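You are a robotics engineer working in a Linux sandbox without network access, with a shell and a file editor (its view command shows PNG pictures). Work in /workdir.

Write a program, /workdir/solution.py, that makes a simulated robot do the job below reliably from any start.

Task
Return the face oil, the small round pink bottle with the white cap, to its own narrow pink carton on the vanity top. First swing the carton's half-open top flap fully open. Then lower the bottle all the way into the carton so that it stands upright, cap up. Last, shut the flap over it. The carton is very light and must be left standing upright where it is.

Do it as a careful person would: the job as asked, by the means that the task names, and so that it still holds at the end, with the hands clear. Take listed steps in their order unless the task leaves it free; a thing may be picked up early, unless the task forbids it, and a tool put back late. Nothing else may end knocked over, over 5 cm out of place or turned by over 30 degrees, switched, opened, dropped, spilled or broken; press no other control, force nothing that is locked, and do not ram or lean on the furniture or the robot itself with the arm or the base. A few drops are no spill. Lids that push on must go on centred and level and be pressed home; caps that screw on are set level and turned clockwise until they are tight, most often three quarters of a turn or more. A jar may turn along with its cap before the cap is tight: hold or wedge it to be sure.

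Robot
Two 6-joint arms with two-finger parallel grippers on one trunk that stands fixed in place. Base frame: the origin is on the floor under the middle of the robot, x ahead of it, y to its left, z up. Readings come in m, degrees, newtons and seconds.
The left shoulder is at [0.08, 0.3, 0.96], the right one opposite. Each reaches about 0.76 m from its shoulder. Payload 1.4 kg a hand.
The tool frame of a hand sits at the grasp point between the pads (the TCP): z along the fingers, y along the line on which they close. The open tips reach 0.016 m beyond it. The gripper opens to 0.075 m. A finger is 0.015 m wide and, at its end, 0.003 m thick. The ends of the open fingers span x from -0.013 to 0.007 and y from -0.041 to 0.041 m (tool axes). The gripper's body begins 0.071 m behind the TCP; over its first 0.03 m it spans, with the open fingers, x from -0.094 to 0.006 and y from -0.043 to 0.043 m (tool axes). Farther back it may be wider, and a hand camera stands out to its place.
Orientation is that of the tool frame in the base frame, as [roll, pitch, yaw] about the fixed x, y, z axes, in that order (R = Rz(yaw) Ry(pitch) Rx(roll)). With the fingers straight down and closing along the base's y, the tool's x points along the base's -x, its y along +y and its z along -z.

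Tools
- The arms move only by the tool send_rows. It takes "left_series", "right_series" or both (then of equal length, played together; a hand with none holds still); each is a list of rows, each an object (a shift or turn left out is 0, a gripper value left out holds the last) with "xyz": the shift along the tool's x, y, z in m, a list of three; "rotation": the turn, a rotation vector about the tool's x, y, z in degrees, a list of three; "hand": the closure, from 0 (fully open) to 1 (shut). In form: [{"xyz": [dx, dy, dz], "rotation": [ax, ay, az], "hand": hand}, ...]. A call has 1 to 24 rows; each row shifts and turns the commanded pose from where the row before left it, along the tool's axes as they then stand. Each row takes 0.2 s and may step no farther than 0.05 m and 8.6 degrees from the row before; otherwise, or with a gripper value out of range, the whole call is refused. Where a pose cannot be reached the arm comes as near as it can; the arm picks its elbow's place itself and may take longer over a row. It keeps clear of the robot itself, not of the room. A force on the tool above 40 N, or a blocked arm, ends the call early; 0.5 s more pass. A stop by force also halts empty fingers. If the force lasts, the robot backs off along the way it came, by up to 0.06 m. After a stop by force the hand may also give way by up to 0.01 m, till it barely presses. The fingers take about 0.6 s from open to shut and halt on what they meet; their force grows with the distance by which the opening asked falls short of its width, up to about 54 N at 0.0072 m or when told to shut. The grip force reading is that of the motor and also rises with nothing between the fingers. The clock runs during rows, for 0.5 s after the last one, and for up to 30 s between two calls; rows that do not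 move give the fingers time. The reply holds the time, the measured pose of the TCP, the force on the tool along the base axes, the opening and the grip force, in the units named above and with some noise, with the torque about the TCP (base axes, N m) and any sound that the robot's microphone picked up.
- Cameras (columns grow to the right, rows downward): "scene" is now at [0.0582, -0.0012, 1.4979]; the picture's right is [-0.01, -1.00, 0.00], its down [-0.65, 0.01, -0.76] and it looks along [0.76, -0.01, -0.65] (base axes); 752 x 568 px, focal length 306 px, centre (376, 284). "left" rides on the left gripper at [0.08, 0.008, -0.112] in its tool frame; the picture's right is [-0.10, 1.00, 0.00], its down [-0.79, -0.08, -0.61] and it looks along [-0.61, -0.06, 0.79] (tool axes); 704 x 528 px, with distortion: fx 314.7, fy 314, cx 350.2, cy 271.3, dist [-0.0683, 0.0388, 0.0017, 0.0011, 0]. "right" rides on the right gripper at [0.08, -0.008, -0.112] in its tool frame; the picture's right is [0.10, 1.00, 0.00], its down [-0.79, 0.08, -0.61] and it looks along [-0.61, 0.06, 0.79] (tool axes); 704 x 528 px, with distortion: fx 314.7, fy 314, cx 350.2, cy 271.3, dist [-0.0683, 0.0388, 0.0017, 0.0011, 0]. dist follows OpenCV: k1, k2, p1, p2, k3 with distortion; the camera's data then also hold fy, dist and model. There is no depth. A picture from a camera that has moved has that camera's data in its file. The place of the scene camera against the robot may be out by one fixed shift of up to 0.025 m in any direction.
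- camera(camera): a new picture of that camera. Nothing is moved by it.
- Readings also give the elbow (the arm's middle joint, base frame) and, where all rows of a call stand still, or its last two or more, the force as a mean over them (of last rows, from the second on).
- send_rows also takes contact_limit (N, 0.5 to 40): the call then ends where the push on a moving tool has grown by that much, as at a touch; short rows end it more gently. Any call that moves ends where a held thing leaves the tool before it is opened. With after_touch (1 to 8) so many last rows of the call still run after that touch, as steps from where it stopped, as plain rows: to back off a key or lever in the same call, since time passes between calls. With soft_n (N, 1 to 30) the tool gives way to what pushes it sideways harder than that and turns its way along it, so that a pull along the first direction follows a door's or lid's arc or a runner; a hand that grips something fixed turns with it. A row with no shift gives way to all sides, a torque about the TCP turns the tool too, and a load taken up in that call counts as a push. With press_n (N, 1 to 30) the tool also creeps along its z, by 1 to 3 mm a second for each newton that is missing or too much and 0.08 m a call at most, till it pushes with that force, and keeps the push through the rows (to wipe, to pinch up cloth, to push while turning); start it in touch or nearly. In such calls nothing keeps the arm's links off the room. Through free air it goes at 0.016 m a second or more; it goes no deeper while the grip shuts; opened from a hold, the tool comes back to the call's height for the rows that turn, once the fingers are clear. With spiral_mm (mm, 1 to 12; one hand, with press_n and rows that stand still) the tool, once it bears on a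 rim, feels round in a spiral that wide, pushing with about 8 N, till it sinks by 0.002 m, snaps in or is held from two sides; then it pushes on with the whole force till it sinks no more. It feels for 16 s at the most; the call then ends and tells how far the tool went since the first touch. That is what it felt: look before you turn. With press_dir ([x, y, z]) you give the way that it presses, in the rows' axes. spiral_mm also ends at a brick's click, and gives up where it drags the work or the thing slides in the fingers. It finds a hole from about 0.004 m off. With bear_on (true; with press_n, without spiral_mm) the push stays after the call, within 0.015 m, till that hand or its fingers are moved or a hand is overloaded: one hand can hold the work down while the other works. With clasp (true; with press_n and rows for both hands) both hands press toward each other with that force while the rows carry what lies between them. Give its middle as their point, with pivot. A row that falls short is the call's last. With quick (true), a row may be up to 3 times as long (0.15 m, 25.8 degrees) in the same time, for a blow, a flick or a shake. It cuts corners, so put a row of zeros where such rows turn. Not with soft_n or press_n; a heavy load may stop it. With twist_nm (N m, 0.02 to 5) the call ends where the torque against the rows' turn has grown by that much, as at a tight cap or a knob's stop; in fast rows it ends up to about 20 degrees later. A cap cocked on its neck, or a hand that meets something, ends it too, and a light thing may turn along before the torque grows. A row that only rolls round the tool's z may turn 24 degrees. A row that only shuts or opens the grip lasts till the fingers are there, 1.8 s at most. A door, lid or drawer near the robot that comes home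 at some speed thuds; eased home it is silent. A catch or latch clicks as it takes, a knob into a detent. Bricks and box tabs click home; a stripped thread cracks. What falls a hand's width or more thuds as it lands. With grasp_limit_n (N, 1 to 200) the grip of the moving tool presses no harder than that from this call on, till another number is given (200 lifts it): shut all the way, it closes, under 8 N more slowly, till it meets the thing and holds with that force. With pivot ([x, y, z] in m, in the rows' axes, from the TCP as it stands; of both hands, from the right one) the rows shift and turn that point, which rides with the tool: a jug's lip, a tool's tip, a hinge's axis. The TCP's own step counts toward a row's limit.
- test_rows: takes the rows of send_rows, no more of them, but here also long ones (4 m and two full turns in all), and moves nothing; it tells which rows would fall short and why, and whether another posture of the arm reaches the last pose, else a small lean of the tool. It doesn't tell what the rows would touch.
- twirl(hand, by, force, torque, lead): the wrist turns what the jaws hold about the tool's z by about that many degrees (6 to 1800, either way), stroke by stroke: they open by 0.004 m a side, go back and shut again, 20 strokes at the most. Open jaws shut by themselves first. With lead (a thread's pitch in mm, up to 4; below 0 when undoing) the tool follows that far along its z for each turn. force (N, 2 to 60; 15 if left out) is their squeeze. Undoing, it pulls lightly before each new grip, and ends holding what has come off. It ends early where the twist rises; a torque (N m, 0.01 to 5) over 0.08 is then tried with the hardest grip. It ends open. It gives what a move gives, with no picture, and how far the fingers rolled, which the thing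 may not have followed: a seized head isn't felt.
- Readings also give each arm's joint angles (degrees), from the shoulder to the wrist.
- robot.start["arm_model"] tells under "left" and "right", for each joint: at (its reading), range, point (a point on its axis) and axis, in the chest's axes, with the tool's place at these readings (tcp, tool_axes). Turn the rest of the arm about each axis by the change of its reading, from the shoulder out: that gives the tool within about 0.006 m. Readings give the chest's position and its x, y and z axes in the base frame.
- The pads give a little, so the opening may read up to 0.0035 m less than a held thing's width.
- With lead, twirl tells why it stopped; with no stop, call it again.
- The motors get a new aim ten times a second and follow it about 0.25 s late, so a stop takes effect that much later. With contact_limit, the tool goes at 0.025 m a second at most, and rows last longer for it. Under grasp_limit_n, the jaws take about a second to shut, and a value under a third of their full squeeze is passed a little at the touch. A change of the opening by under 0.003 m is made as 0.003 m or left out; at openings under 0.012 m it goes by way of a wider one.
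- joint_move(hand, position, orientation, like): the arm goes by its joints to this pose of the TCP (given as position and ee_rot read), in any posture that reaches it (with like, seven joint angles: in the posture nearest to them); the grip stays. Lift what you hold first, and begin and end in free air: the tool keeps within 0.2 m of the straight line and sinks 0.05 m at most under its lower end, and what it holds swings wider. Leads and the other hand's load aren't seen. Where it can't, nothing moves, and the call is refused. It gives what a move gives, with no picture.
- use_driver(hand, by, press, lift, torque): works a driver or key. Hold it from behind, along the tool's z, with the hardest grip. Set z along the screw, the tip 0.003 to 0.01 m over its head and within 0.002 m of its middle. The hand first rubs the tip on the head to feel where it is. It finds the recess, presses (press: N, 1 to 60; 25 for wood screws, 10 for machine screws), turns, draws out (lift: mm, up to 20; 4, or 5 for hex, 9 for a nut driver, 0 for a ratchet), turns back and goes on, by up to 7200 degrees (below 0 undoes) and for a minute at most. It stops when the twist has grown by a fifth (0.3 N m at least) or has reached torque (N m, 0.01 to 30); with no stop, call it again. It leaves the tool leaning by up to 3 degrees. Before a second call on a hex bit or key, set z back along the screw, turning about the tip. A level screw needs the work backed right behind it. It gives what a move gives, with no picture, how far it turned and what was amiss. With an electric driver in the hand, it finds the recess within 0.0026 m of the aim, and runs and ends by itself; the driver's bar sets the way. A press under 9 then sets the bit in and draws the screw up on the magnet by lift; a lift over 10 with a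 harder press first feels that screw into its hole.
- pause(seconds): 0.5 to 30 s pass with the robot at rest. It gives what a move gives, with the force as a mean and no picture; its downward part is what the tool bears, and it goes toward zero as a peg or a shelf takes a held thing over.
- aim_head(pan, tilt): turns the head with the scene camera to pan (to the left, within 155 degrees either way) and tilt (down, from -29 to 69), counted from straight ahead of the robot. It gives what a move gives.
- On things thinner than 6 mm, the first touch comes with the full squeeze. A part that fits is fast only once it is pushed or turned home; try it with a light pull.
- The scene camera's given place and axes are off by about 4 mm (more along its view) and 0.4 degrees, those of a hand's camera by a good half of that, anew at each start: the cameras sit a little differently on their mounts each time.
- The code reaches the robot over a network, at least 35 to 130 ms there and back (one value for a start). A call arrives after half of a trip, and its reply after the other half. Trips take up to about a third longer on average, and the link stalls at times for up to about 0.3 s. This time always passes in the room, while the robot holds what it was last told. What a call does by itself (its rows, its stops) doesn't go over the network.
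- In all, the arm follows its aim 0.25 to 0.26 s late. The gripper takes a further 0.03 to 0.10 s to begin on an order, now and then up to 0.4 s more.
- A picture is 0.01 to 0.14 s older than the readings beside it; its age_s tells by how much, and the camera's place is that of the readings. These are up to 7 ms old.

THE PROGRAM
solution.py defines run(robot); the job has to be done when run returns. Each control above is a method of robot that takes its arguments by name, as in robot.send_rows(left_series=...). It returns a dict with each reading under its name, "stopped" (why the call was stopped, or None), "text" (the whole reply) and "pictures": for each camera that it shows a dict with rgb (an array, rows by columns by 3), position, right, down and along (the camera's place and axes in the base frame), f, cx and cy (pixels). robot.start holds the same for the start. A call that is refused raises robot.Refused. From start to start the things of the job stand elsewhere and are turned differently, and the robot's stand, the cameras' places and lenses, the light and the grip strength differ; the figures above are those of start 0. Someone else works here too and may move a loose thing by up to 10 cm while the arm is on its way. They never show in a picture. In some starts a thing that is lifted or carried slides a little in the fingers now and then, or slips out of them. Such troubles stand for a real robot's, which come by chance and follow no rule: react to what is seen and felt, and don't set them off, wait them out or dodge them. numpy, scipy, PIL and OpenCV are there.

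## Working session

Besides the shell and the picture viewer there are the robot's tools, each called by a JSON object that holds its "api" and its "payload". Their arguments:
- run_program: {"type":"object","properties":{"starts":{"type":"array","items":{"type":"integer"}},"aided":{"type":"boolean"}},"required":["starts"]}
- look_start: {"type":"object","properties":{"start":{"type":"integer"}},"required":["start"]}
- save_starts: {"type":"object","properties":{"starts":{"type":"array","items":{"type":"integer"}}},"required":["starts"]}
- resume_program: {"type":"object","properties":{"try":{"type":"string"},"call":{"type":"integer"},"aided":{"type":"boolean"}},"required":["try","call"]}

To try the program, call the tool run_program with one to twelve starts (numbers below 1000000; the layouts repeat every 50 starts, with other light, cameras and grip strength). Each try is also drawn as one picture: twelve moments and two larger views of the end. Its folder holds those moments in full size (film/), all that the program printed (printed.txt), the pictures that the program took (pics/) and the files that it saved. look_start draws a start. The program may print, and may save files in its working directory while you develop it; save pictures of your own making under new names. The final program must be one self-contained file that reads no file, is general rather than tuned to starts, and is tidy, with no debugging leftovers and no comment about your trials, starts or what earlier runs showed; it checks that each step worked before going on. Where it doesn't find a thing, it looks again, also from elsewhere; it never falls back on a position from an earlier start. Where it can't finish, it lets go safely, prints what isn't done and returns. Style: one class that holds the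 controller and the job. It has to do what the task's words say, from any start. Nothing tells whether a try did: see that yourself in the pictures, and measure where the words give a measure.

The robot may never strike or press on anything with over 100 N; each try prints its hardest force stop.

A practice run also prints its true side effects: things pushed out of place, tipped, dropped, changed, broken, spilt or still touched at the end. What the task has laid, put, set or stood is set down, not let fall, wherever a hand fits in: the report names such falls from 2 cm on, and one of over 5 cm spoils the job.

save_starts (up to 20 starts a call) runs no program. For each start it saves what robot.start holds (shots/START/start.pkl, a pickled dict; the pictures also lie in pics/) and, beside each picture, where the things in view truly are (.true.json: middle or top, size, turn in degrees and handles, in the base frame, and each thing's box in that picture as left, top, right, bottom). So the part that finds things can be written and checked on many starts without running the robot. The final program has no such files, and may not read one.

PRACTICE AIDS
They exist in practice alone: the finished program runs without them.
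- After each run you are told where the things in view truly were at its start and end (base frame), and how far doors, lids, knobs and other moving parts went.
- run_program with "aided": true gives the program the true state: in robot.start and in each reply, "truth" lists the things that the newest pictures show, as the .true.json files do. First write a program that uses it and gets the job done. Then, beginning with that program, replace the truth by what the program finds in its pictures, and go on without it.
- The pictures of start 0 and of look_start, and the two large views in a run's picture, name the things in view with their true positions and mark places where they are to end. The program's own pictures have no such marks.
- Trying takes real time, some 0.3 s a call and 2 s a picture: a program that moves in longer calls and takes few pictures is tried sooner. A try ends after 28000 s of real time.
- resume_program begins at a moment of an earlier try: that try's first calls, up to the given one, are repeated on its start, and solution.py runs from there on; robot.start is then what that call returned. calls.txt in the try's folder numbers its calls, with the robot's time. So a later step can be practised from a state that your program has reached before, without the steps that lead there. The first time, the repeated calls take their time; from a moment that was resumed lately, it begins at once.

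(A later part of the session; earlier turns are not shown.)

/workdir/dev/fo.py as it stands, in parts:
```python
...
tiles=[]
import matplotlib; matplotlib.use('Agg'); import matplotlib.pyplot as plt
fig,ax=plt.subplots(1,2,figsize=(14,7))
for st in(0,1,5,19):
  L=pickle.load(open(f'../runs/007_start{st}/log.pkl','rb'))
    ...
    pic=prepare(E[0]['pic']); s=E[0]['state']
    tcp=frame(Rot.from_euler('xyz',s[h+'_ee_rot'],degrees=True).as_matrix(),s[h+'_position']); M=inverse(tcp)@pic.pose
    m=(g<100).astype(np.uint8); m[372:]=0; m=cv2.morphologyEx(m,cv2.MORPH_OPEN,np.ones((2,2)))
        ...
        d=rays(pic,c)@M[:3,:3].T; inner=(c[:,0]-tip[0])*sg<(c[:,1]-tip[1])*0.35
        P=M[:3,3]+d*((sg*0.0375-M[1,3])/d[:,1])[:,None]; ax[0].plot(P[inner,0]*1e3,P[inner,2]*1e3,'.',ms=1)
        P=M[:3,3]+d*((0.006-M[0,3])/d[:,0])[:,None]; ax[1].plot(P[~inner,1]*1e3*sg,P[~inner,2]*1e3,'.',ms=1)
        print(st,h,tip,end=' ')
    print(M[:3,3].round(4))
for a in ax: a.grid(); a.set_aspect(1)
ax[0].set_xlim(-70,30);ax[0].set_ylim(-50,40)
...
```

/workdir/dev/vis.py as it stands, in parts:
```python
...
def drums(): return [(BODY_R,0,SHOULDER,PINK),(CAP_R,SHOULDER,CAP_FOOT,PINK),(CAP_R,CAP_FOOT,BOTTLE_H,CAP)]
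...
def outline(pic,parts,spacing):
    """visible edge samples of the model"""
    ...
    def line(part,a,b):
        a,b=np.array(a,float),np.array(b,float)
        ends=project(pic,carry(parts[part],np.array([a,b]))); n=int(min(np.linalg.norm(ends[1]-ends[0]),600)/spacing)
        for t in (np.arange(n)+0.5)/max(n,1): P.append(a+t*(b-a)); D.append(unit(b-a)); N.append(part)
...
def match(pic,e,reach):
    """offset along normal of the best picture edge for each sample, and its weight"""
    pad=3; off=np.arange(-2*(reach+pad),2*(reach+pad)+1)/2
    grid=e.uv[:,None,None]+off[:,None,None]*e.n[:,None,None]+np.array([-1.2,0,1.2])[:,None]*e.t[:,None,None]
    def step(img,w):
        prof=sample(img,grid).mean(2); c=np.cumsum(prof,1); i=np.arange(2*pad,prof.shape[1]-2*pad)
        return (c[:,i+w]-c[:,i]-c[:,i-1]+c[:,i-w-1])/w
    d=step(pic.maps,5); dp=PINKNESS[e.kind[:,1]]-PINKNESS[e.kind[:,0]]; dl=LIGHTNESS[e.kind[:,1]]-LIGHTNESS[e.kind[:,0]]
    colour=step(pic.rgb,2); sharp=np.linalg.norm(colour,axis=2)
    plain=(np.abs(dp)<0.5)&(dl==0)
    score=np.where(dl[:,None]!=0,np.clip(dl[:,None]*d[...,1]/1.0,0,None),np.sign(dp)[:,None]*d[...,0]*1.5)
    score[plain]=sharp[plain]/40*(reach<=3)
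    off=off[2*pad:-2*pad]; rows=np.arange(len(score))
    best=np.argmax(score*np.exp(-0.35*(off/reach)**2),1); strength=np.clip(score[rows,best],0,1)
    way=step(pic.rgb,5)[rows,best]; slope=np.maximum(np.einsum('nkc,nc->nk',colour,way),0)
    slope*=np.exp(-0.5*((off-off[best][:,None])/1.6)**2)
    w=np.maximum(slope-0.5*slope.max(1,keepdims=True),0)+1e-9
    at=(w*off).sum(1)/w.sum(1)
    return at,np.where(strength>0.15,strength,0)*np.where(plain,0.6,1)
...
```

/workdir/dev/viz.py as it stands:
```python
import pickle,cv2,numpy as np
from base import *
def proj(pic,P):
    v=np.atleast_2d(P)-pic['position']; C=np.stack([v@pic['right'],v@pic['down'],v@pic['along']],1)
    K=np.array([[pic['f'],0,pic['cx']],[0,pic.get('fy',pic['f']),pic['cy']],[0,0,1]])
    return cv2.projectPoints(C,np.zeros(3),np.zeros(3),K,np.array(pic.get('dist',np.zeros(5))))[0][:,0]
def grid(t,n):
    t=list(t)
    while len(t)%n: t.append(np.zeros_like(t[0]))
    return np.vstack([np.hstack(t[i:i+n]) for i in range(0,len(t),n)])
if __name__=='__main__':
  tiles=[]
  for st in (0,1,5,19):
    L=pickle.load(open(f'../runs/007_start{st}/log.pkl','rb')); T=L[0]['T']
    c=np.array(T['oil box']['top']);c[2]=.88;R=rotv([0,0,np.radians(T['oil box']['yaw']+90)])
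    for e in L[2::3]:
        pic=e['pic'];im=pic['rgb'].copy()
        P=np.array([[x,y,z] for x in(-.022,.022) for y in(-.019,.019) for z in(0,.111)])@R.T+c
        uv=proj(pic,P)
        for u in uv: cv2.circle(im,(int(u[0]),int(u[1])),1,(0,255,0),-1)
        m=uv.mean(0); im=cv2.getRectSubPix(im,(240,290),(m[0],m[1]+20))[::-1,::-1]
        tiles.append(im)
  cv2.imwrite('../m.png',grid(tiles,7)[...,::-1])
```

View /workdir/m.png

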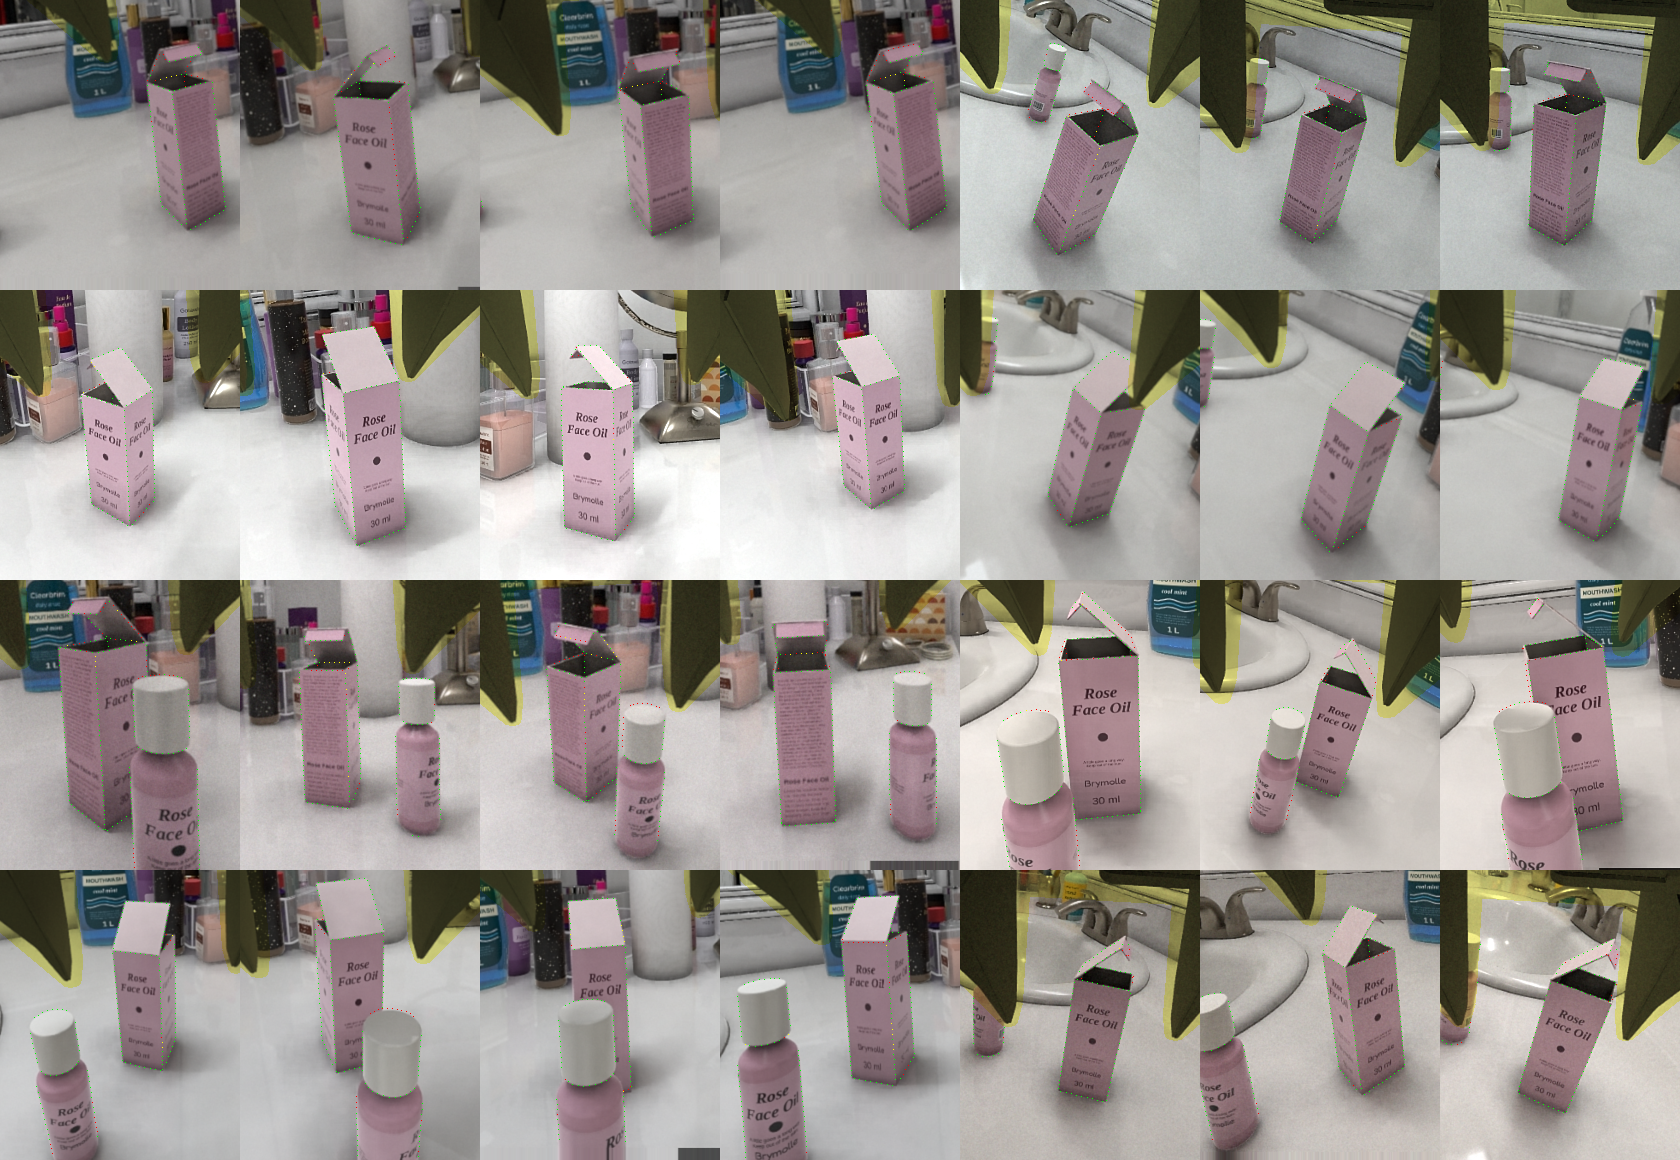

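```bash
cd /workdir/dev; python3 - <<'E'
s=open('fo.py').read()
s=s.replace("import matplotlib; matplotlib.use('Agg'); import matplotlib.pyplot as plt\nfig,ax=plt.subplots(1,2,figsize=(14,7))\n","Z=np.array([14,12,10,8,4,0,-5,-10,-15,-20,-25,-30,-40,-50])\nprint(Z)\ndef tab(a,z):\n    return np.array([np.median(a[np.abs(z-k)<.7]) if (np.abs(z-k)<.7).any() else np.nan for k in Z]).round(1)\n")
s=s.replace("ax[0].plot(P[inner,0]*1e3,P[inner,2]*1e3,'.',ms=1)","a=tab(P[inner,0]*1e3,P[inner,2]*1e3); zt=P[inner,2].max()")
s=s.replace("ax[1].plot(P[~inner,1]*1e3*sg,P[~inner,2]*1e3,'.',ms=1)","b=tab(P[~inner,1]*1e3*sg-37.5,P[~inner,2]*1e3)")
s=s.replace("print(st,h,tip,end=' ')","print(st,h,tip.round(1),round(zt*1e3,1),round(P[~inner,2].max()*1e3,1)); (print('   in',a,'\\n   out',b) if st==0 else 0)")
s=s[:s.index('for a in ax')]
open('fo.py','w').write(s)
E
python3 fo.py
```

```text
[ 14  12  10   8   4   0  -5 -10 -15 -20 -25 -30 -40 -50]
0 left [269. 234.] 16.5 17.3
   in [ -5.2  -6.9  -8.5 -10.  -15.1 -18.  -19.9 -23.6 -27.3 -30.9 -34.5   nan   nan   nan] 
   out [ 3.4  4.1  4.4  4.4  5.4  6.   7.3  8.3 10.5 12.4 14.8 16.7 20.9 25.1]
0 left [436. 219.] 13.4 17.8
   in [  5.3   1.6   9.8  -5.4 -10.7 -12.8   nan   nan   nan -24.3 -27.7 -30.7   nan   nan] 
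   out [ 4.   4.6  5.   5.1  6.   6.6  7.4  8.7 10.8 12.8 15.1 17.3 21.5 24.5]
[ 0.0798  0.007  -0.1127]
0 right [434.5 237. ] 13.1 14.8
   in [  nan   0.3  -5.1  -7.  -10.1 -13.2 -17.  -20.9 -24.6 -28.3 -31.8   nan   nan   nan] 
   out [ 2.8  3.5  3.6  4.3  4.9  5.7  6.4  7.5  9.  11.3 13.6 15.5 19.8 23.8]
0 right [271. 223.] 25.2 14.7
   in [  nan -22.2 -22.9   nan -26.9 -29.9 -32.1   nan   nan -41.4 -43.7   nan   nan   nan] 
   out [ 0.1  0.6  0.8  1.3  1.9  2.7  3.6  4.7  6.3  8.3 10.5 12.6 17.  20.4]
[ 0.0797 -0.0077 -0.1125]
1 left [265. 235.] 13.8 17.8
1 left [435. 221.] 11.2 17.3
[ 0.0803  0.0084 -0.1128]
1 right [433. 238.] 12.6 13.5
1 right [268. 223.] 20.2 14.5
[ 0.0794 -0.0072 -0.1127]
5 left [264.5 234. ] 14.1 16.8
5 left [432.5 220. ] 17.5 16.1
[ 0.0785  0.0079 -0.1115]
5 right [436.5 242. ] 7.6 9.2
5 right [265. 228.] 14.7 8.9
[ 0.0788 -0.0073 -0.1119]
19 left [269. 239.] 18.9 12.4
19 left [437. 224.] 5.5 12.8
[ 0.0789  0.0088 -0.1121]
19 right [433.5 235. ] 12.8 15.1
19 right [265. 220.] 16.0 15.8
[ 0.0789 -0.0074 -0.1124]
```

```bash
cd /workdir/dev; cat > p1_geo.py <<'E'
"""Put the face oil back into its carton: open the flap, lower the bottle in, shut the flap."""
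from types import SimpleNamespace

import cv2
import numpy as np
from scipy.spatial.transform import Rotation

UP = np.array([0.0, 0.0, 1.0])
DEG = np.pi / 180
SIDE = {"left": 1, "right": -1}
OTHER = {"left": "right", "right": "left"}

# The things (m). Carton frame: middle of its foot, z up, x toward the flap's hinge.
TOP = 0.88
HALF_LONG, HALF_WIDE, RIM = 0.022, 0.019, 0.1115
FLAP_LONG, TAB_AT, TAB_LONG, TAB_HALF = 0.044, 0.0425, 0.0118, 0.0163
FLAP_STOP = 160 * DEG
BODY_R, CAP_R, SHOULDER, CAP_FOOT, BOTTLE_H = 0.0148, 0.0119, 0.072, 0.078, 0.1048

# The arm (m, rad): upper arm, forearm, wrist link, TCP seen from the wrist, joint limits.
UPPER, FORE, WRIST = 0.264, 0.2522, 0.0738
TCP = np.array([0.0435, 0.0, 0.1666])
LOW = np.array([-100, -80, 20, -68, -80, -110]) * DEG
HIGH = np.array([100, 110, 155, 96, 80, 110]) * DEG
OPEN = 0.075
# A finger from tip to root, in tool axes: z, x of its back, x of its belly, thickness.
FINGER = np.array([[0.015, -0.002, 0.006, 0.0025], [0.004, -0.0115, 0.006, 0.0045],
                   [-0.010, -0.022, 0.006, 0.0073], [-0.025, -0.033, 0.006, 0.0133],
                   [-0.050, -0.062, 0.006, 0.0235], [-0.060, -0.094, 0.007, 0.026]])


# ---------------------------------------------------------------- frames and kinematics

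def unit(v):
    return np.asarray(v, float) / np.linalg.norm(v)


def heading(angle):
    return np.array([np.cos(angle), np.sin(angle), 0.0])


def wrap(angle):
    return (angle + np.pi) % (2 * np.pi) - np.pi


def turn(vector):
    return cv2.Rodrigues(np.array(vector, float))[0]


def turn_vector(R):
    return Rotation.from_matrix(R).as_rotvec()


def frame(R=None, p=(0, 0, 0)):
    T = np.eye(4)
    T[:3, 3] = p
    if R is not None:
        T[:3, :3] = R
    return T


def twist(v):
    return frame(turn(v[3:]), v[:3])


def inverse(T):
    return frame(T[:3, :3].T, -T[:3, :3].T @ T[:3, 3])


def carry(T, points):
    return np.asarray(points) @ T[:3, :3].T + T[:3, 3]


def shifted(T, by):
    return frame(T[:3, :3], T[:3, 3] + by)


def between(A, B, share):
    return frame(A[:3, :3] @ turn(share * turn_vector(A[:3, :3].T @ B[:3, :3])),
                 A[:3, 3] + share * (B[:3, 3] - A[:3, 3]))


def pointing(azimuth, pitch, roll=0.0):
    """Tool axes with the fingers heading along azimuth, raised by pitch from straight down."""
    return turn(azimuth * UP) @ turn([0, np.pi - pitch, 0]) @ turn(roll * UP)


def flap_frame(angle):
    return frame(turn([0, angle, 0]), [HALF_LONG, 0, RIM])


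def arm_chain(hand, q):
    """Shoulder, elbow and wrist points and the tool's pose for six joint angles."""
    out = heading(q[0])
    points = [np.array([0.06, 0.3 * SIDE[hand], 0.96]) + 0.02 * out]
    for length, lean in zip((UPPER, FORE, WRIST), np.cumsum(q[1:4])):
        points.append(points[-1] + length * (np.sin(lean) * out + np.cos(lean) * UP))
    R = turn(q[0] * UP) @ turn([0, sum(q[1:4]), 0]) @ turn([q[4], 0, 0]) @ turn(q[5] * UP)
    return np.array(points), frame(R, points[-1] + R @ TCP)


def tool_pose(hand, q):
    return arm_chain(hand, q)[1]


def joint_angles(hand, T):
    """Joint angles for a tool pose; out of reach, the elbow's angle comes out as zero."""
    R = T[:3, :3]
    wrist = T[:3, 3] - R @ TCP - [0.06, 0.3 * SIDE[hand], 0.96]
    pan = np.arctan2(wrist[1], wrist[0])
    lean = np.arctan2(R[:, 2] @ heading(pan), R[2, 2])
    lean += 2 * np.pi * (lean < -np.pi / 2)
    out, up = np.hypot(*wrist[:2]) - 0.02 - WRIST * np.sin(lean), wrist[2] - WRIST * np.cos(lean)
    bend = np.arccos(np.clip((out ** 2 + up ** 2 - UPPER ** 2 - FORE ** 2) / (2 * UPPER * FORE), -1, 1))
    lift = np.arctan2(out, up) - np.arctan2(FORE * np.sin(bend), UPPER + FORE * np.cos(bend))
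    M = (turn(pan * UP) @ turn([0, lean, 0])).T @ R
    return np.array([pan, lift, bend, lean - lift - bend,
                     np.arctan2(-M[1, 2], M[2, 2]), np.arctan2(-M[0, 1], M[0, 0])])


def finger_corners(opening, side):
    return np.array([[x, side * (opening / 2 + y), z] for z, back, belly, thick in FINGER
                     for x in (back, belly) for y in (0, thick)])


E
cat > p2_vis.py <<'E'
# ---------------------------------------------------------------- pictures

BACK, PINK, DARK, CAP, LINING = range(5)
PINKNESS = np.array([0, 1, 0, 0, 0.7])
LIGHTNESS = np.array([0, 0, -1, 0, 0])
RING = np.array([[1, -1, 0], [1, 1, 0], [-1, 1, 0], [-1, -1, 0]]) * [HALF_LONG, HALF_WIDE, 0]
# Flat panels (part, corner, two sides, outer and inner look) and the bottle's drums.
PANELS = [("carton", RING[i], RING[(i + 1) % 4] - RING[i], RIM * UP, PINK, DARK) for i in range(4)] + [
    ("flap", *np.array([[0, -HALF_WIDE, 0], [0, 2 * HALF_WIDE, 0], [-FLAP_LONG, 0, 0]]), PINK, LINING),
    ("flap", *np.array([[-TAB_AT, -TAB_HALF, 0], [0, 2 * TAB_HALF, 0], [0, 0, -TAB_LONG]]), PINK, LINING)]
DRUMS = [(BODY_R, 0, SHOULDER, PINK), (CAP_R, SHOULDER, CAP_FOOT, PINK), (CAP_R, CAP_FOOT, BOTTLE_H, CAP)]
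BOUNDS = {"carton": np.vstack([RING, RING + RIM * UP]),
          "flap": np.array([[x, y, z] for x in (-FLAP_LONG, 0) for y in (-HALF_WIDE, HALF_WIDE)
                            for z in (-TAB_LONG, 0)]),
          "bottle": np.array([[x, y, z] for x in (-BODY_R, BODY_R) for y in (-BODY_R, BODY_R)
                              for z in (0, BOTTLE_H)])}


def prepare(data):
    """A picture with its lens, its pose as read, and maps of pinkness and brightness."""
    rgb = data["rgb"].astype(np.float32) + 2
    logs = np.log(cv2.GaussianBlur(rgb, (0, 0), 0.7))
    grey, tint = logs.mean(2), logs[..., ::2] - logs[..., 1:2]
    few = logs[::4, ::4].reshape(-1, 3)
    bright = few.mean(1) > np.median(few.mean(1))
    white = np.median(few[bright].mean(1))
    tints = (few[:, ::2] - few[:, 1:2])[bright & (few.max(1) <= max(np.log(252), white))]
    cast_of_light = np.median(tints, 0)
    for _ in range(3):
        near = np.linalg.norm(tints - cast_of_light, axis=1) < 0.04
        if near.any():
            cast_of_light = tints[near].mean(0)
    along, across = (tint - cast_of_light) @ [0.89, 0.45], (tint - cast_of_light) @ [-0.45, 0.89]
    pink = np.clip((along - 0.02) / 0.12, 0, 1) * np.exp(-(across / (0.025 + 0.25 * np.abs(along))) ** 4)
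    pink *= np.clip((0.8 - along) / 0.2, 0, 1) * np.clip((grey - white + 1.5) / 0.4, 0, 1)
    U, _, Vt = np.linalg.svd(np.column_stack([data["right"], data["down"], data["along"]]))
    return SimpleNamespace(
        rgb=rgb, maps=np.dstack([pink, grey - white]).astype(np.float32),
        hidden=np.zeros(grey.shape, np.float32), size=np.array(grey.shape[::-1]),
        pose=frame(U @ Vt, data["position"]), f=np.array([data["f"], data.get("fy", data["f"])]),
        centre=np.array([data["cx"], data["cy"]]) - 0.5, dist=np.array(data.get("dist", np.zeros(5))))


def project(pic, points):
    z = np.maximum(points[..., 2], 1e-3)
    x, y = np.clip(points[..., 0] / z, -2, 2), np.clip(points[..., 1] / z, -2, 2)
    k1, k2, p1, p2, k3 = pic.dist
    r = x * x + y * y
    k = 1 + r * (k1 + r * (k2 + r * k3))
    return np.stack([x * k + 2 * p1 * x * y + p2 * (r + 2 * x * x),
                     y * k + 2 * p2 * x * y + p1 * (r + 2 * y * y)], -1) * pic.f + pic.centre


def rays(pic, pixels):
    d = np.concatenate([(pixels - pic.centre) / pic.f, np.ones(pixels.shape[:-1] + (1,))], -1)
    for _ in range(3):
        d[..., :2] += (pixels - project(pic, d)) / pic.f
    return d


def sample(image, pixels):
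    at = pixels.reshape(len(pixels), -1, 2).astype(np.float32)
    values = cv2.remap(image, at[..., 0], at[..., 1], cv2.INTER_LINEAR, borderMode=cv2.BORDER_REPLICATE)
    return values.reshape(pixels.shape[:-1] + image.shape[2:])


def hide(pic, points, margin):
    """Marks the hull of these points (camera frame) as covered in the picture."""
    points = points[points[:, 2] > 0.02]
    if len(points) > 2:
        hull = cv2.convexHull(project(pic, points).astype(np.int32))
        cv2.fillConvexPoly(pic.hidden, hull, 1)
        cv2.polylines(pic.hidden, [hull], True, 1, 2 * margin)


def trace(parts, directions):
    """Depth, number and look of the first model surface along each ray."""
    depth = np.full(len(directions), 9.0)
    face, look = np.full(len(directions), -1), np.full(len(directions), BACK)

    def hit(met, t, number, kind):
        met = met & (t > 0.01) & (t < depth)
        depth[met], face[met], look[met] = t[met], number, np.broadcast_to(kind, met.shape)[met]

    for number, (part, corner, one, two, outer, inner) in enumerate(PANELS):
        if part in parts:
            eye, d = inverse(parts[part])[:3, 3] - corner, directions @ parts[part][:3, :3]
            normal = np.cross(one, two)
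            t = -(eye @ normal) / (d @ normal + 1e-15)
            at = (eye + t[:, None] * d) @ np.column_stack([one / (one @ one), two / (two @ two)])
            hit(((at >= 0) & (at <= 1)).all(1), t, number, np.where(d @ normal < 0, outer, inner))
    if "bottle" in parts:
        eye, d = inverse(parts["bottle"])[:3, 3], directions @ parts["bottle"][:3, :3]
        a, b = (d[:, :2] ** 2).sum(1) + 1e-12, d[:, :2] @ eye[:2]
        for radius, foot, head, kind in DRUMS:
            square = b * b - a * (eye[:2] @ eye[:2] - radius ** 2)
            root = np.sqrt(np.maximum(square, 0))
            ends = (np.array([[foot], [head]]) - eye[2]) / (d[:, 2] + 1e-12)
            enter, leave = np.maximum((-b - root) / a, ends.min(0)), np.minimum((root - b) / a, ends.max(0))
            hit((square > 0) & (enter < leave), enter, len(PANELS) + kind, kind)
    return depth, face, look


def placed(parts, points, names):
    result = np.zeros_like(points)
    for name, T in parts.items():
        result[names == name] = carry(T, points[names == name])
    return result


def model_lines(parts):
    """The straight pieces (part, from, to) of the model's edges and outlines."""
    lines = []
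    for part, corner, one, two, _, _ in PANELS:
        if part in parts:
            lines += [(part, corner, corner + two), (part, corner + two, corner + two + one),
                      (part, corner, corner + one) if part == "carton" else (part, corner + one, corner + one + two)]
    if "bottle" in parts:
        eye = inverse(parts["bottle"])[:3, 3]
        facing, far = np.arctan2(eye[1], eye[0]), np.hypot(*eye[:2]) + 1e-9
        for radius, foot, head in ((BODY_R, 0.004, SHOULDER - 0.005), (CAP_R, CAP_FOOT + 0.001, BOTTLE_H - 0.002)):
            for side in (-1, 1):
                edge = radius * heading(facing + side * np.arccos(min(radius / far, 1)))
                lines.append(("bottle", edge + foot * UP, edge + head * UP))
        for radius, z in ((BODY_R - 0.001, 0.0009), (CAP_R, CAP_FOOT), (CAP_R - 0.0005, BOTTLE_H)):
            for angle in facing + np.array([-48, -24, 0, 24, 48, 132, 156, 180, 204, 228]) * DEG:
                middle, half = radius * heading(angle) + z * UP, 0.21 * radius * heading(angle + np.pi / 2)
                lines.append(("bottle", middle - half, middle + half))
    return lines


def edge_samples(pic, parts, lines, spacing):
    """Points along the lines, each with its pixel and the line's normal there."""
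    points, ways, names = [np.zeros((0, 3))], [np.zeros((0, 3))], []
    for part, a, b in lines:
        ends = project(pic, carry(parts[part], [a, b]))
        count = int(min(np.linalg.norm(ends[1] - ends[0]), 600) / spacing + 0.6)
        points.append(a + np.outer((np.arange(count) + 0.5) / max(count, 1), b - a))
        ways.append(np.tile(unit(b - a), (count, 1)))
        names += [part] * count
    points, names = np.vstack(points), np.array(names, str)
    seen = placed(parts, points, names)
    pixels = project(pic, seen)
    along = project(pic, placed(parts, points + 1e-4 * np.vstack(ways), names)) - pixels
    along /= np.linalg.norm(along, axis=1, keepdims=True) + 1e-12
    return SimpleNamespace(points=points, names=names, seen=seen, pixels=pixels, normals=along[:, ::-1] * [1, -1])


def thing_edges(pic, parts, names, spacing=4):
    """Edge samples of the named parts that the picture should show, with the looks on both sides."""
    edges = edge_samples(pic, parts, [line for line in model_lines(parts) if line[0] in names], spacing)
    beside = edges.pixels[:, None] + np.array([-2.2, -0.9, 0.9, 2.2])[:, None] * edges.normals[:, None]
    _, face, look = (a.reshape(-1, 4) for a in trace(parts, rays(pic, beside.reshape(-1, 2))))
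    depth = edges.seen[:, 2]
    keep = (face[:, 0] == face[:, 1]) & (face[:, 2] == face[:, 3]) & (face[:, 1] != face[:, 2]) & (depth > 0.03)
    keep &= trace(parts, edges.seen / np.maximum(depth, 1e-3)[:, None])[0] > depth - 0.004
    keep &= ((edges.pixels > 5) & (edges.pixels < pic.size - 6)).all(1)
    if keep.any():
        keep &= sample(pic.hidden, edges.pixels[:, None])[:, 0] == 0
    edges.looks = look[:, 1:3]
    return SimpleNamespace(**{name: values[keep] for name, values in vars(edges).items()})


def finger_edges(pic, parts):
    """Edge samples of the camera's own open fingers."""
    lines = []
    for side in (-1, 1):
        inner = [np.array([back, side * OPEN / 2, z]) for z, back, _, _ in FINGER[:4]]
        outer = [np.array([belly, side * (OPEN / 2 + thick), z]) for z, _, belly, thick in FINGER[:5]]
        inner[0] = 0.6 * inner[0] + 0.4 * inner[1]
        for chain in (inner[::-side], outer[::side]):
            lines += [("tool", a, b) for a, b in zip(chain, chain[1:])]
    edges = edge_samples(pic, parts, lines, 3)
    edges.looks = np.tile([BACK, DARK], (len(edges.points), 1))
    return edges


def match_edges(pic, edges, reach):
    """For each sample, how far along its normal the fitting picture edge lies, and how clear it is."""
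    pad = 6
    steps = np.arange(-2 * reach - pad, 2 * reach + pad + 1) / 2
    aside = np.array([-1.2, 0, 1.2])[:, None] * (edges.normals[:, ::-1] * [-1, 1])[:, None, None]
    grid = edges.pixels[:, None, None] + steps[:, None, None] * edges.normals[:, None, None] + aside
    middle = np.arange(pad, len(steps) - pad)
    offsets, rows = steps[middle], np.arange(len(grid))

    def jump(image, width):
        total = np.cumsum(sample(image, grid).mean(2), 1)
        return (total[:, middle + width] - total[:, middle] - total[:, middle - 1] + total[:, middle - width - 1]) / width

    change, colour = jump(pic.maps, 5), jump(pic.rgb, 2)
    pinker, lighter = np.diff(PINKNESS[edges.looks]), np.diff(LIGHTNESS[edges.looks])
    plain = ((np.abs(pinker) < 0.5) & (lighter == 0))[:, 0]
    score = np.where(lighter != 0, lighter * change[..., 1], 1.5 * np.sign(pinker) * change[..., 0])
    score[plain] = np.linalg.norm(colour[plain], axis=2) / 40 * (reach <= 3)
    best = np.argmax(score * np.exp(-0.35 * (offsets / reach) ** 2), 1)
    clear = np.clip(score[rows, best], 0, 1)
    slope = np.maximum(np.einsum("nkc,nc->nk", colour, jump(pic.rgb, 5)[rows, best]), 0)
    slope *= np.exp(-0.5 * ((offsets - offsets[best, None]) / 1.6) ** 2)
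    peak = np.maximum(slope - 0.5 * slope.max(1, keepdims=True), 0) + 1e-9
    return peak @ offsets / peak.sum(1), np.where(clear > 0.15, clear, 0) * np.where(plain, 0.6, 1)


def pixel_shifts(pic, place, x, free, points, names):
    """Derivatives of the points' pixels by the free entries of the state."""
    base = project(pic, placed(place(x), points, names))
    slopes = np.zeros(base.shape + (len(x),))
    for i in free:
        moved = x.copy()
        moved[i] += 1e-6
        slopes[..., i] = (project(pic, placed(place(moved), points, names)) - base) / 1e-6
    return slopes


def fit_edges(pic, place, outline, free, prior, spread, x, reaches):
    """Iterated Kalman update of the state from the edges; place(x) gives the parts in the camera frame."""
    known = np.linalg.inv(spread)
    fit = SimpleNamespace(x=prior, spread=spread, support={}, count={}, surprise=0.0)
    for reach in reaches:
        edges = outline(place(x))
        if len(edges.points) < 6:
            return fit
        offsets, clear = match_edges(pic, edges, reach)
        J = np.einsum("nci,nc->ni", pixel_shifts(pic, place, x, free, edges.points, edges.names), edges.normals)
        step = np.zeros(len(x))
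        for scale in np.geomspace(0.7 * reach, max(0.5, reach / 5), 5):
            weight = clear / (1 + ((J @ step - offsets) / scale) ** 2) ** 1.5 / max(1, reach / 3) ** 2
            sure = J.T @ (J * weight[:, None]) + known
            step = np.linalg.solve(sure, J.T @ (weight * offsets) + known @ (prior - x))
        x = x + step
    good = (clear > 0) * np.exp(-0.5 * ((offsets - J @ step) / 0.8) ** 2)
    for name in set(edges.names):
        fit.support[name], fit.count[name] = good[edges.names == name].mean(), np.sum(edges.names == name)
    fit.x, fit.spread, fit.surprise = x, np.linalg.inv(sure), np.sqrt((x - prior) @ known @ (x - prior))
    return fit


def slide(pic, parts, reach):
    """Slides the model's picture over the real one; gives the best shift in pixels and its score."""
    corners = project(pic, np.vstack([carry(T, BOUNDS[name]) for name, T in parts.items()]))
    low, high = np.maximum(corners.min(0), -60), np.minimum(corners.max(0), pic.size + 60)
    if (high - low < 4).any():
        return np.zeros(2), 0.0
    step = max(1, int(max(high - low) / 55))
    band, reach = max(2, int(0.06 * max(high - low) / step)), int(reach / step) + 1
    low, high = (low // step).astype(int) - band - 1, (high // step).astype(int) + band + 2
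    grid = np.stack(np.meshgrid(np.arange(low[0], high[0]), np.arange(low[1], high[1])), -1) * step + (step - 1) / 2
    look = trace(parts, rays(pic, grid.reshape(-1, 2)))[2].reshape(grid.shape[:2])
    near = cv2.dilate((look != BACK).astype(np.uint8), np.ones((2 * band + 1,) * 2, np.uint8)) > 0
    model = np.dstack([np.select([look == PINK, look == LINING, near], [1.0, 0.2, -1.0], 0),
                       np.select([look == DARK, look == PINK, look == CAP], [1.0, -0.3, -1.0], 0)])
    corner, size = (low - reach) * step, high - low + 2 * reach
    cut = np.float32([[1, 0, -corner[0]], [0, 1, -corner[1]]])
    maps, free = (cv2.warpAffine(image, cut, tuple(int(n) for n in size * step), flags=cv2.INTER_NEAREST)
                  for image in (pic.maps, 1 - pic.hidden))
    real = np.dstack([np.minimum(1.5 * maps[..., 0], 1) - 0.4, 1.3 * np.clip(-2 * maps[..., 1] - 1.4, 0, 1) - 0.3])
    real = cv2.resize(real * free[..., None], tuple(int(n) for n in size), interpolation=cv2.INTER_AREA)
    scores = cv2.matchTemplate(real, model.astype(np.float32), cv2.TM_CCORR) / max(np.sum(look != BACK), 1)
    best = np.unravel_index(np.argmax(scores), scores.shape)
    return (np.array(best[::-1]) - reach) * step, scores[best]


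def pink_spots(pic):
    """Middles (pixels) of the pink patches, the plainest first."""
    blurred = cv2.GaussianBlur(pic.maps[..., 0] * (1 - pic.hidden), (0, 0), 4)
    rows, columns = np.nonzero((blurred == cv2.dilate(blurred, np.ones((15, 15), np.uint8))) & (blurred > 0.25))
    return np.column_stack([columns, rows])[np.argsort(-blurred[rows, columns])].astype(float)


E
cat > t_scene.py <<'E'
import pickle,json,time
exec(open('p1_geo.py').read()); exec(open('p2_vis.py').read())
np.set_printoptions(linewidth=200,suppress=True)
R=[];M={'left':[],'right':[]}
for i in range(50):
    d={x['name']:x for x in json.load(open(f'../shots/{i}/pics/000_scene.true.json'))['things']}
    s=pickle.load(open(f'../shots/{i}/start.pkl','rb')); pic=prepare(s['pictures']['scene'])
    C=frame(turn(UP*(d['oil box']['yaw']+90)*DEG),d['oil box']['top'][:2]+[TOP]); B=frame(None,d['face oil bottle']['centre'][:2]+[TOP])
    def place(x):
        W=inverse(shifted(pic.pose,x[:3])@twist(np.r_[0,0,0,x[3:]])); return {'carton':W@C,'flap':W@C@flap_frame(45*DEG),'bottle':W@B}
    x=np.zeros(6); p=place(x); sh,sc=slide(pic,p,20); x[:3]=-pic.pose[:3,:2]@sh/pic.f[0]*p['carton'][2,3]
    f=fit_edges(pic,place,lambda p:thing_edges(pic,p,p,2.5),range(6),np.zeros(6),np.diag([.02**2]*3+[.004**2]*3),x,(4,3,2,2))
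    R.append(np.r_[f.x[:3]*1e3,f.support['carton'],f.support.get('flap',0),f.support.get('bottle',0)])
    for h in M:
        pic=prepare(s['pictures'][h]); tcp=frame(Rotation.from_euler('xyz',s[h+'_ee_rot'],degrees=True).as_matrix(),s[h+'_position']); m=inverse(tcp)@pic.pose
        given=m[:3,3].copy(); m[:3,3]=[0.0795,0.0077*SIDE[h],-0.1123]
        f=fit_edges(pic,lambda x:{'tool':inverse(shifted(m,x[:3])@twist(np.r_[0,0,0,x[3:]]))},lambda p:finger_edges(pic,p),range(6),np.zeros(6),np.diag([.002**2]*3+[.004**2]*3),np.zeros(6),(7,5,3,2))
        M[h].append(np.r_[f.x[:3]*1e3,f.x[3:]/DEG,f.support['tool'],given*1e3,turn_vector(m[:3,:3])/DEG])
R=np.array(R); print(R.mean(0).round(2),R.std(0).round(2),R.min(0).round(2),R.max(0).round(2))
for h in M: print(h,np.mean(M[h],0).round(2),np.std(M[h],0).round(2),np.min(M[h],0)[6],sep='\n')
E
python3 t_scene.py
```

```text
[-1.86  0.36 -3.52  0.87  0.93  0.9 ] [10.68  9.35  3.81  0.05  0.05  0.02] [-24.48 -20.92 -13.63   0.74   0.78   0.85] [17.35 16.26  4.89  0.96  0.99  0.95]
left
[  -1.01   -0.35   -0.37   -0.03   -0.01    0.      0.06   79.58    7.87 -112.24  -28.46  -31.37   91.75]
[1.02 1.13 0.29 0.03 0.04 0.01 0.02 0.85 0.82 0.18 0.07 0.06 0.06]
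0.0
right
[  -1.22   -0.18   -0.39   -0.03   -0.01    0.      0.05   79.55   -7.74 -112.25  -30.57  -27.72   81.09]
[0.93 0.84 0.27 0.02 0.03 0.01 0.03 0.44 0.39 0.18 0.06 0.06 0.06]
0.0
```

```bash
cd /workdir/dev; sed -i 's/np.tile(\[BACK, DARK\], (len(edges.points), 1))/np.tile([DARK, BACK], (len(edges.points), 1))/' p2_vis.py; python3 t_scene.py | tail -8
cat > t_fing.py <<'E'
import pickle
exec(open('p1_geo.py').read()); exec(open('p2_vis.py').read())
np.set_printoptions(linewidth=200,suppress=True)
allres=[]
for st in(0,1,5,19):
  L=pickle.load(open(f'../runs/007_start{st}/log.pkl','rb'))
  for h in('left','right'):
    X=[]
    for e in [e for e in L[2:] if e['cam']==h][:6]:
        pic=prepare(e['pic']); s=e['state']
        tcp=frame(Rotation.from_euler('xyz',s[h+'_ee_rot'],degrees=True).as_matrix(),s[h+'_position']); m=inverse(tcp)@pic.pose
        given=m[:3,3].copy(); m[:3,3]=[0.0795,0.0077*SIDE[h],-0.1123]
        place=lambda x:{'tool':inverse(shifted(m,x[:3])@twist(np.r_[0,0,0,x[3:]]))}
        f=fit_edges(pic,place,lambda p:finger_edges(pic,p),range(6),np.zeros(6),np.diag([.002**2]*3+[.004**2]*3),np.zeros(6),(7,5,3,2))
        X.append(np.r_[f.x[:3]*1e3,f.x[3:]/DEG,f.support['tool'],(given-m[:3,3])*1e3])
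    print(st,h,np.mean(X,0).round(2),np.std(X,0).round(2)[:3])
E
python3 t_fing.py
```

```text
left
[   0.41   -0.05   -1.57   -0.01   -0.06   -0.11    0.74   79.58    7.87 -112.24  -28.46  -31.37   91.75]
[2.12 1.18 1.93 0.06 0.05 0.09 0.09 0.85 0.82 0.18 0.07 0.06 0.06]
0.6020374649285886
right
[   0.57    0.35   -1.28   -0.01    0.07    0.1     0.68   79.55   -7.74 -112.25  -30.57  -27.72   81.09]
[1.71 1.2  2.14 0.05 0.04 0.08 0.1  0.44 0.39 0.18 0.06 0.06 0.06]
0.3065059800360244
0 left [-0.52 -0.91 -2.94 -0.07 -0.09 -0.13  0.73  0.06 -0.82 -0.1 ] [0.13 0.13 0.18]
0 right [ 2.5  -1.51 -4.95 -0.07  0.03  0.13  0.78  0.22 -0.15  0.  ] [0.12 0.05 0.38]
1 left [-1.26  0.49 -1.11 -0.09 -0.07 -0.2   0.72  0.54  0.7  -0.6 ] [0.11 0.1  0.23]
1 right [ 1.37 -0.02 -2.93 -0.04  0.04  0.07  0.77 -0.08  0.46 -0.17] [0.07 0.06 0.36]
5 left [-1.04  1.07 -2.43 -0.04 -0.07 -0.24  0.77 -1.24  0.26  0.56] [0.22 0.16 0.25]
5 right [ 1.02 -0.54  1.86 -0.02  0.09  0.21  0.77 -0.65  0.01  0.3 ] [0.1  0.11 0.08]
19 left [ 0.49 -0.66 -1.25 -0.02 -0.08 -0.11  0.75 -0.08  0.99  0.21] [0.09 0.08 0.24]
19 right [-0.59  0.45 -1.94 -0.04  0.01 -0.04  0.81 -0.45  0.44  0.22] [0.1  0.08 0.19]
```

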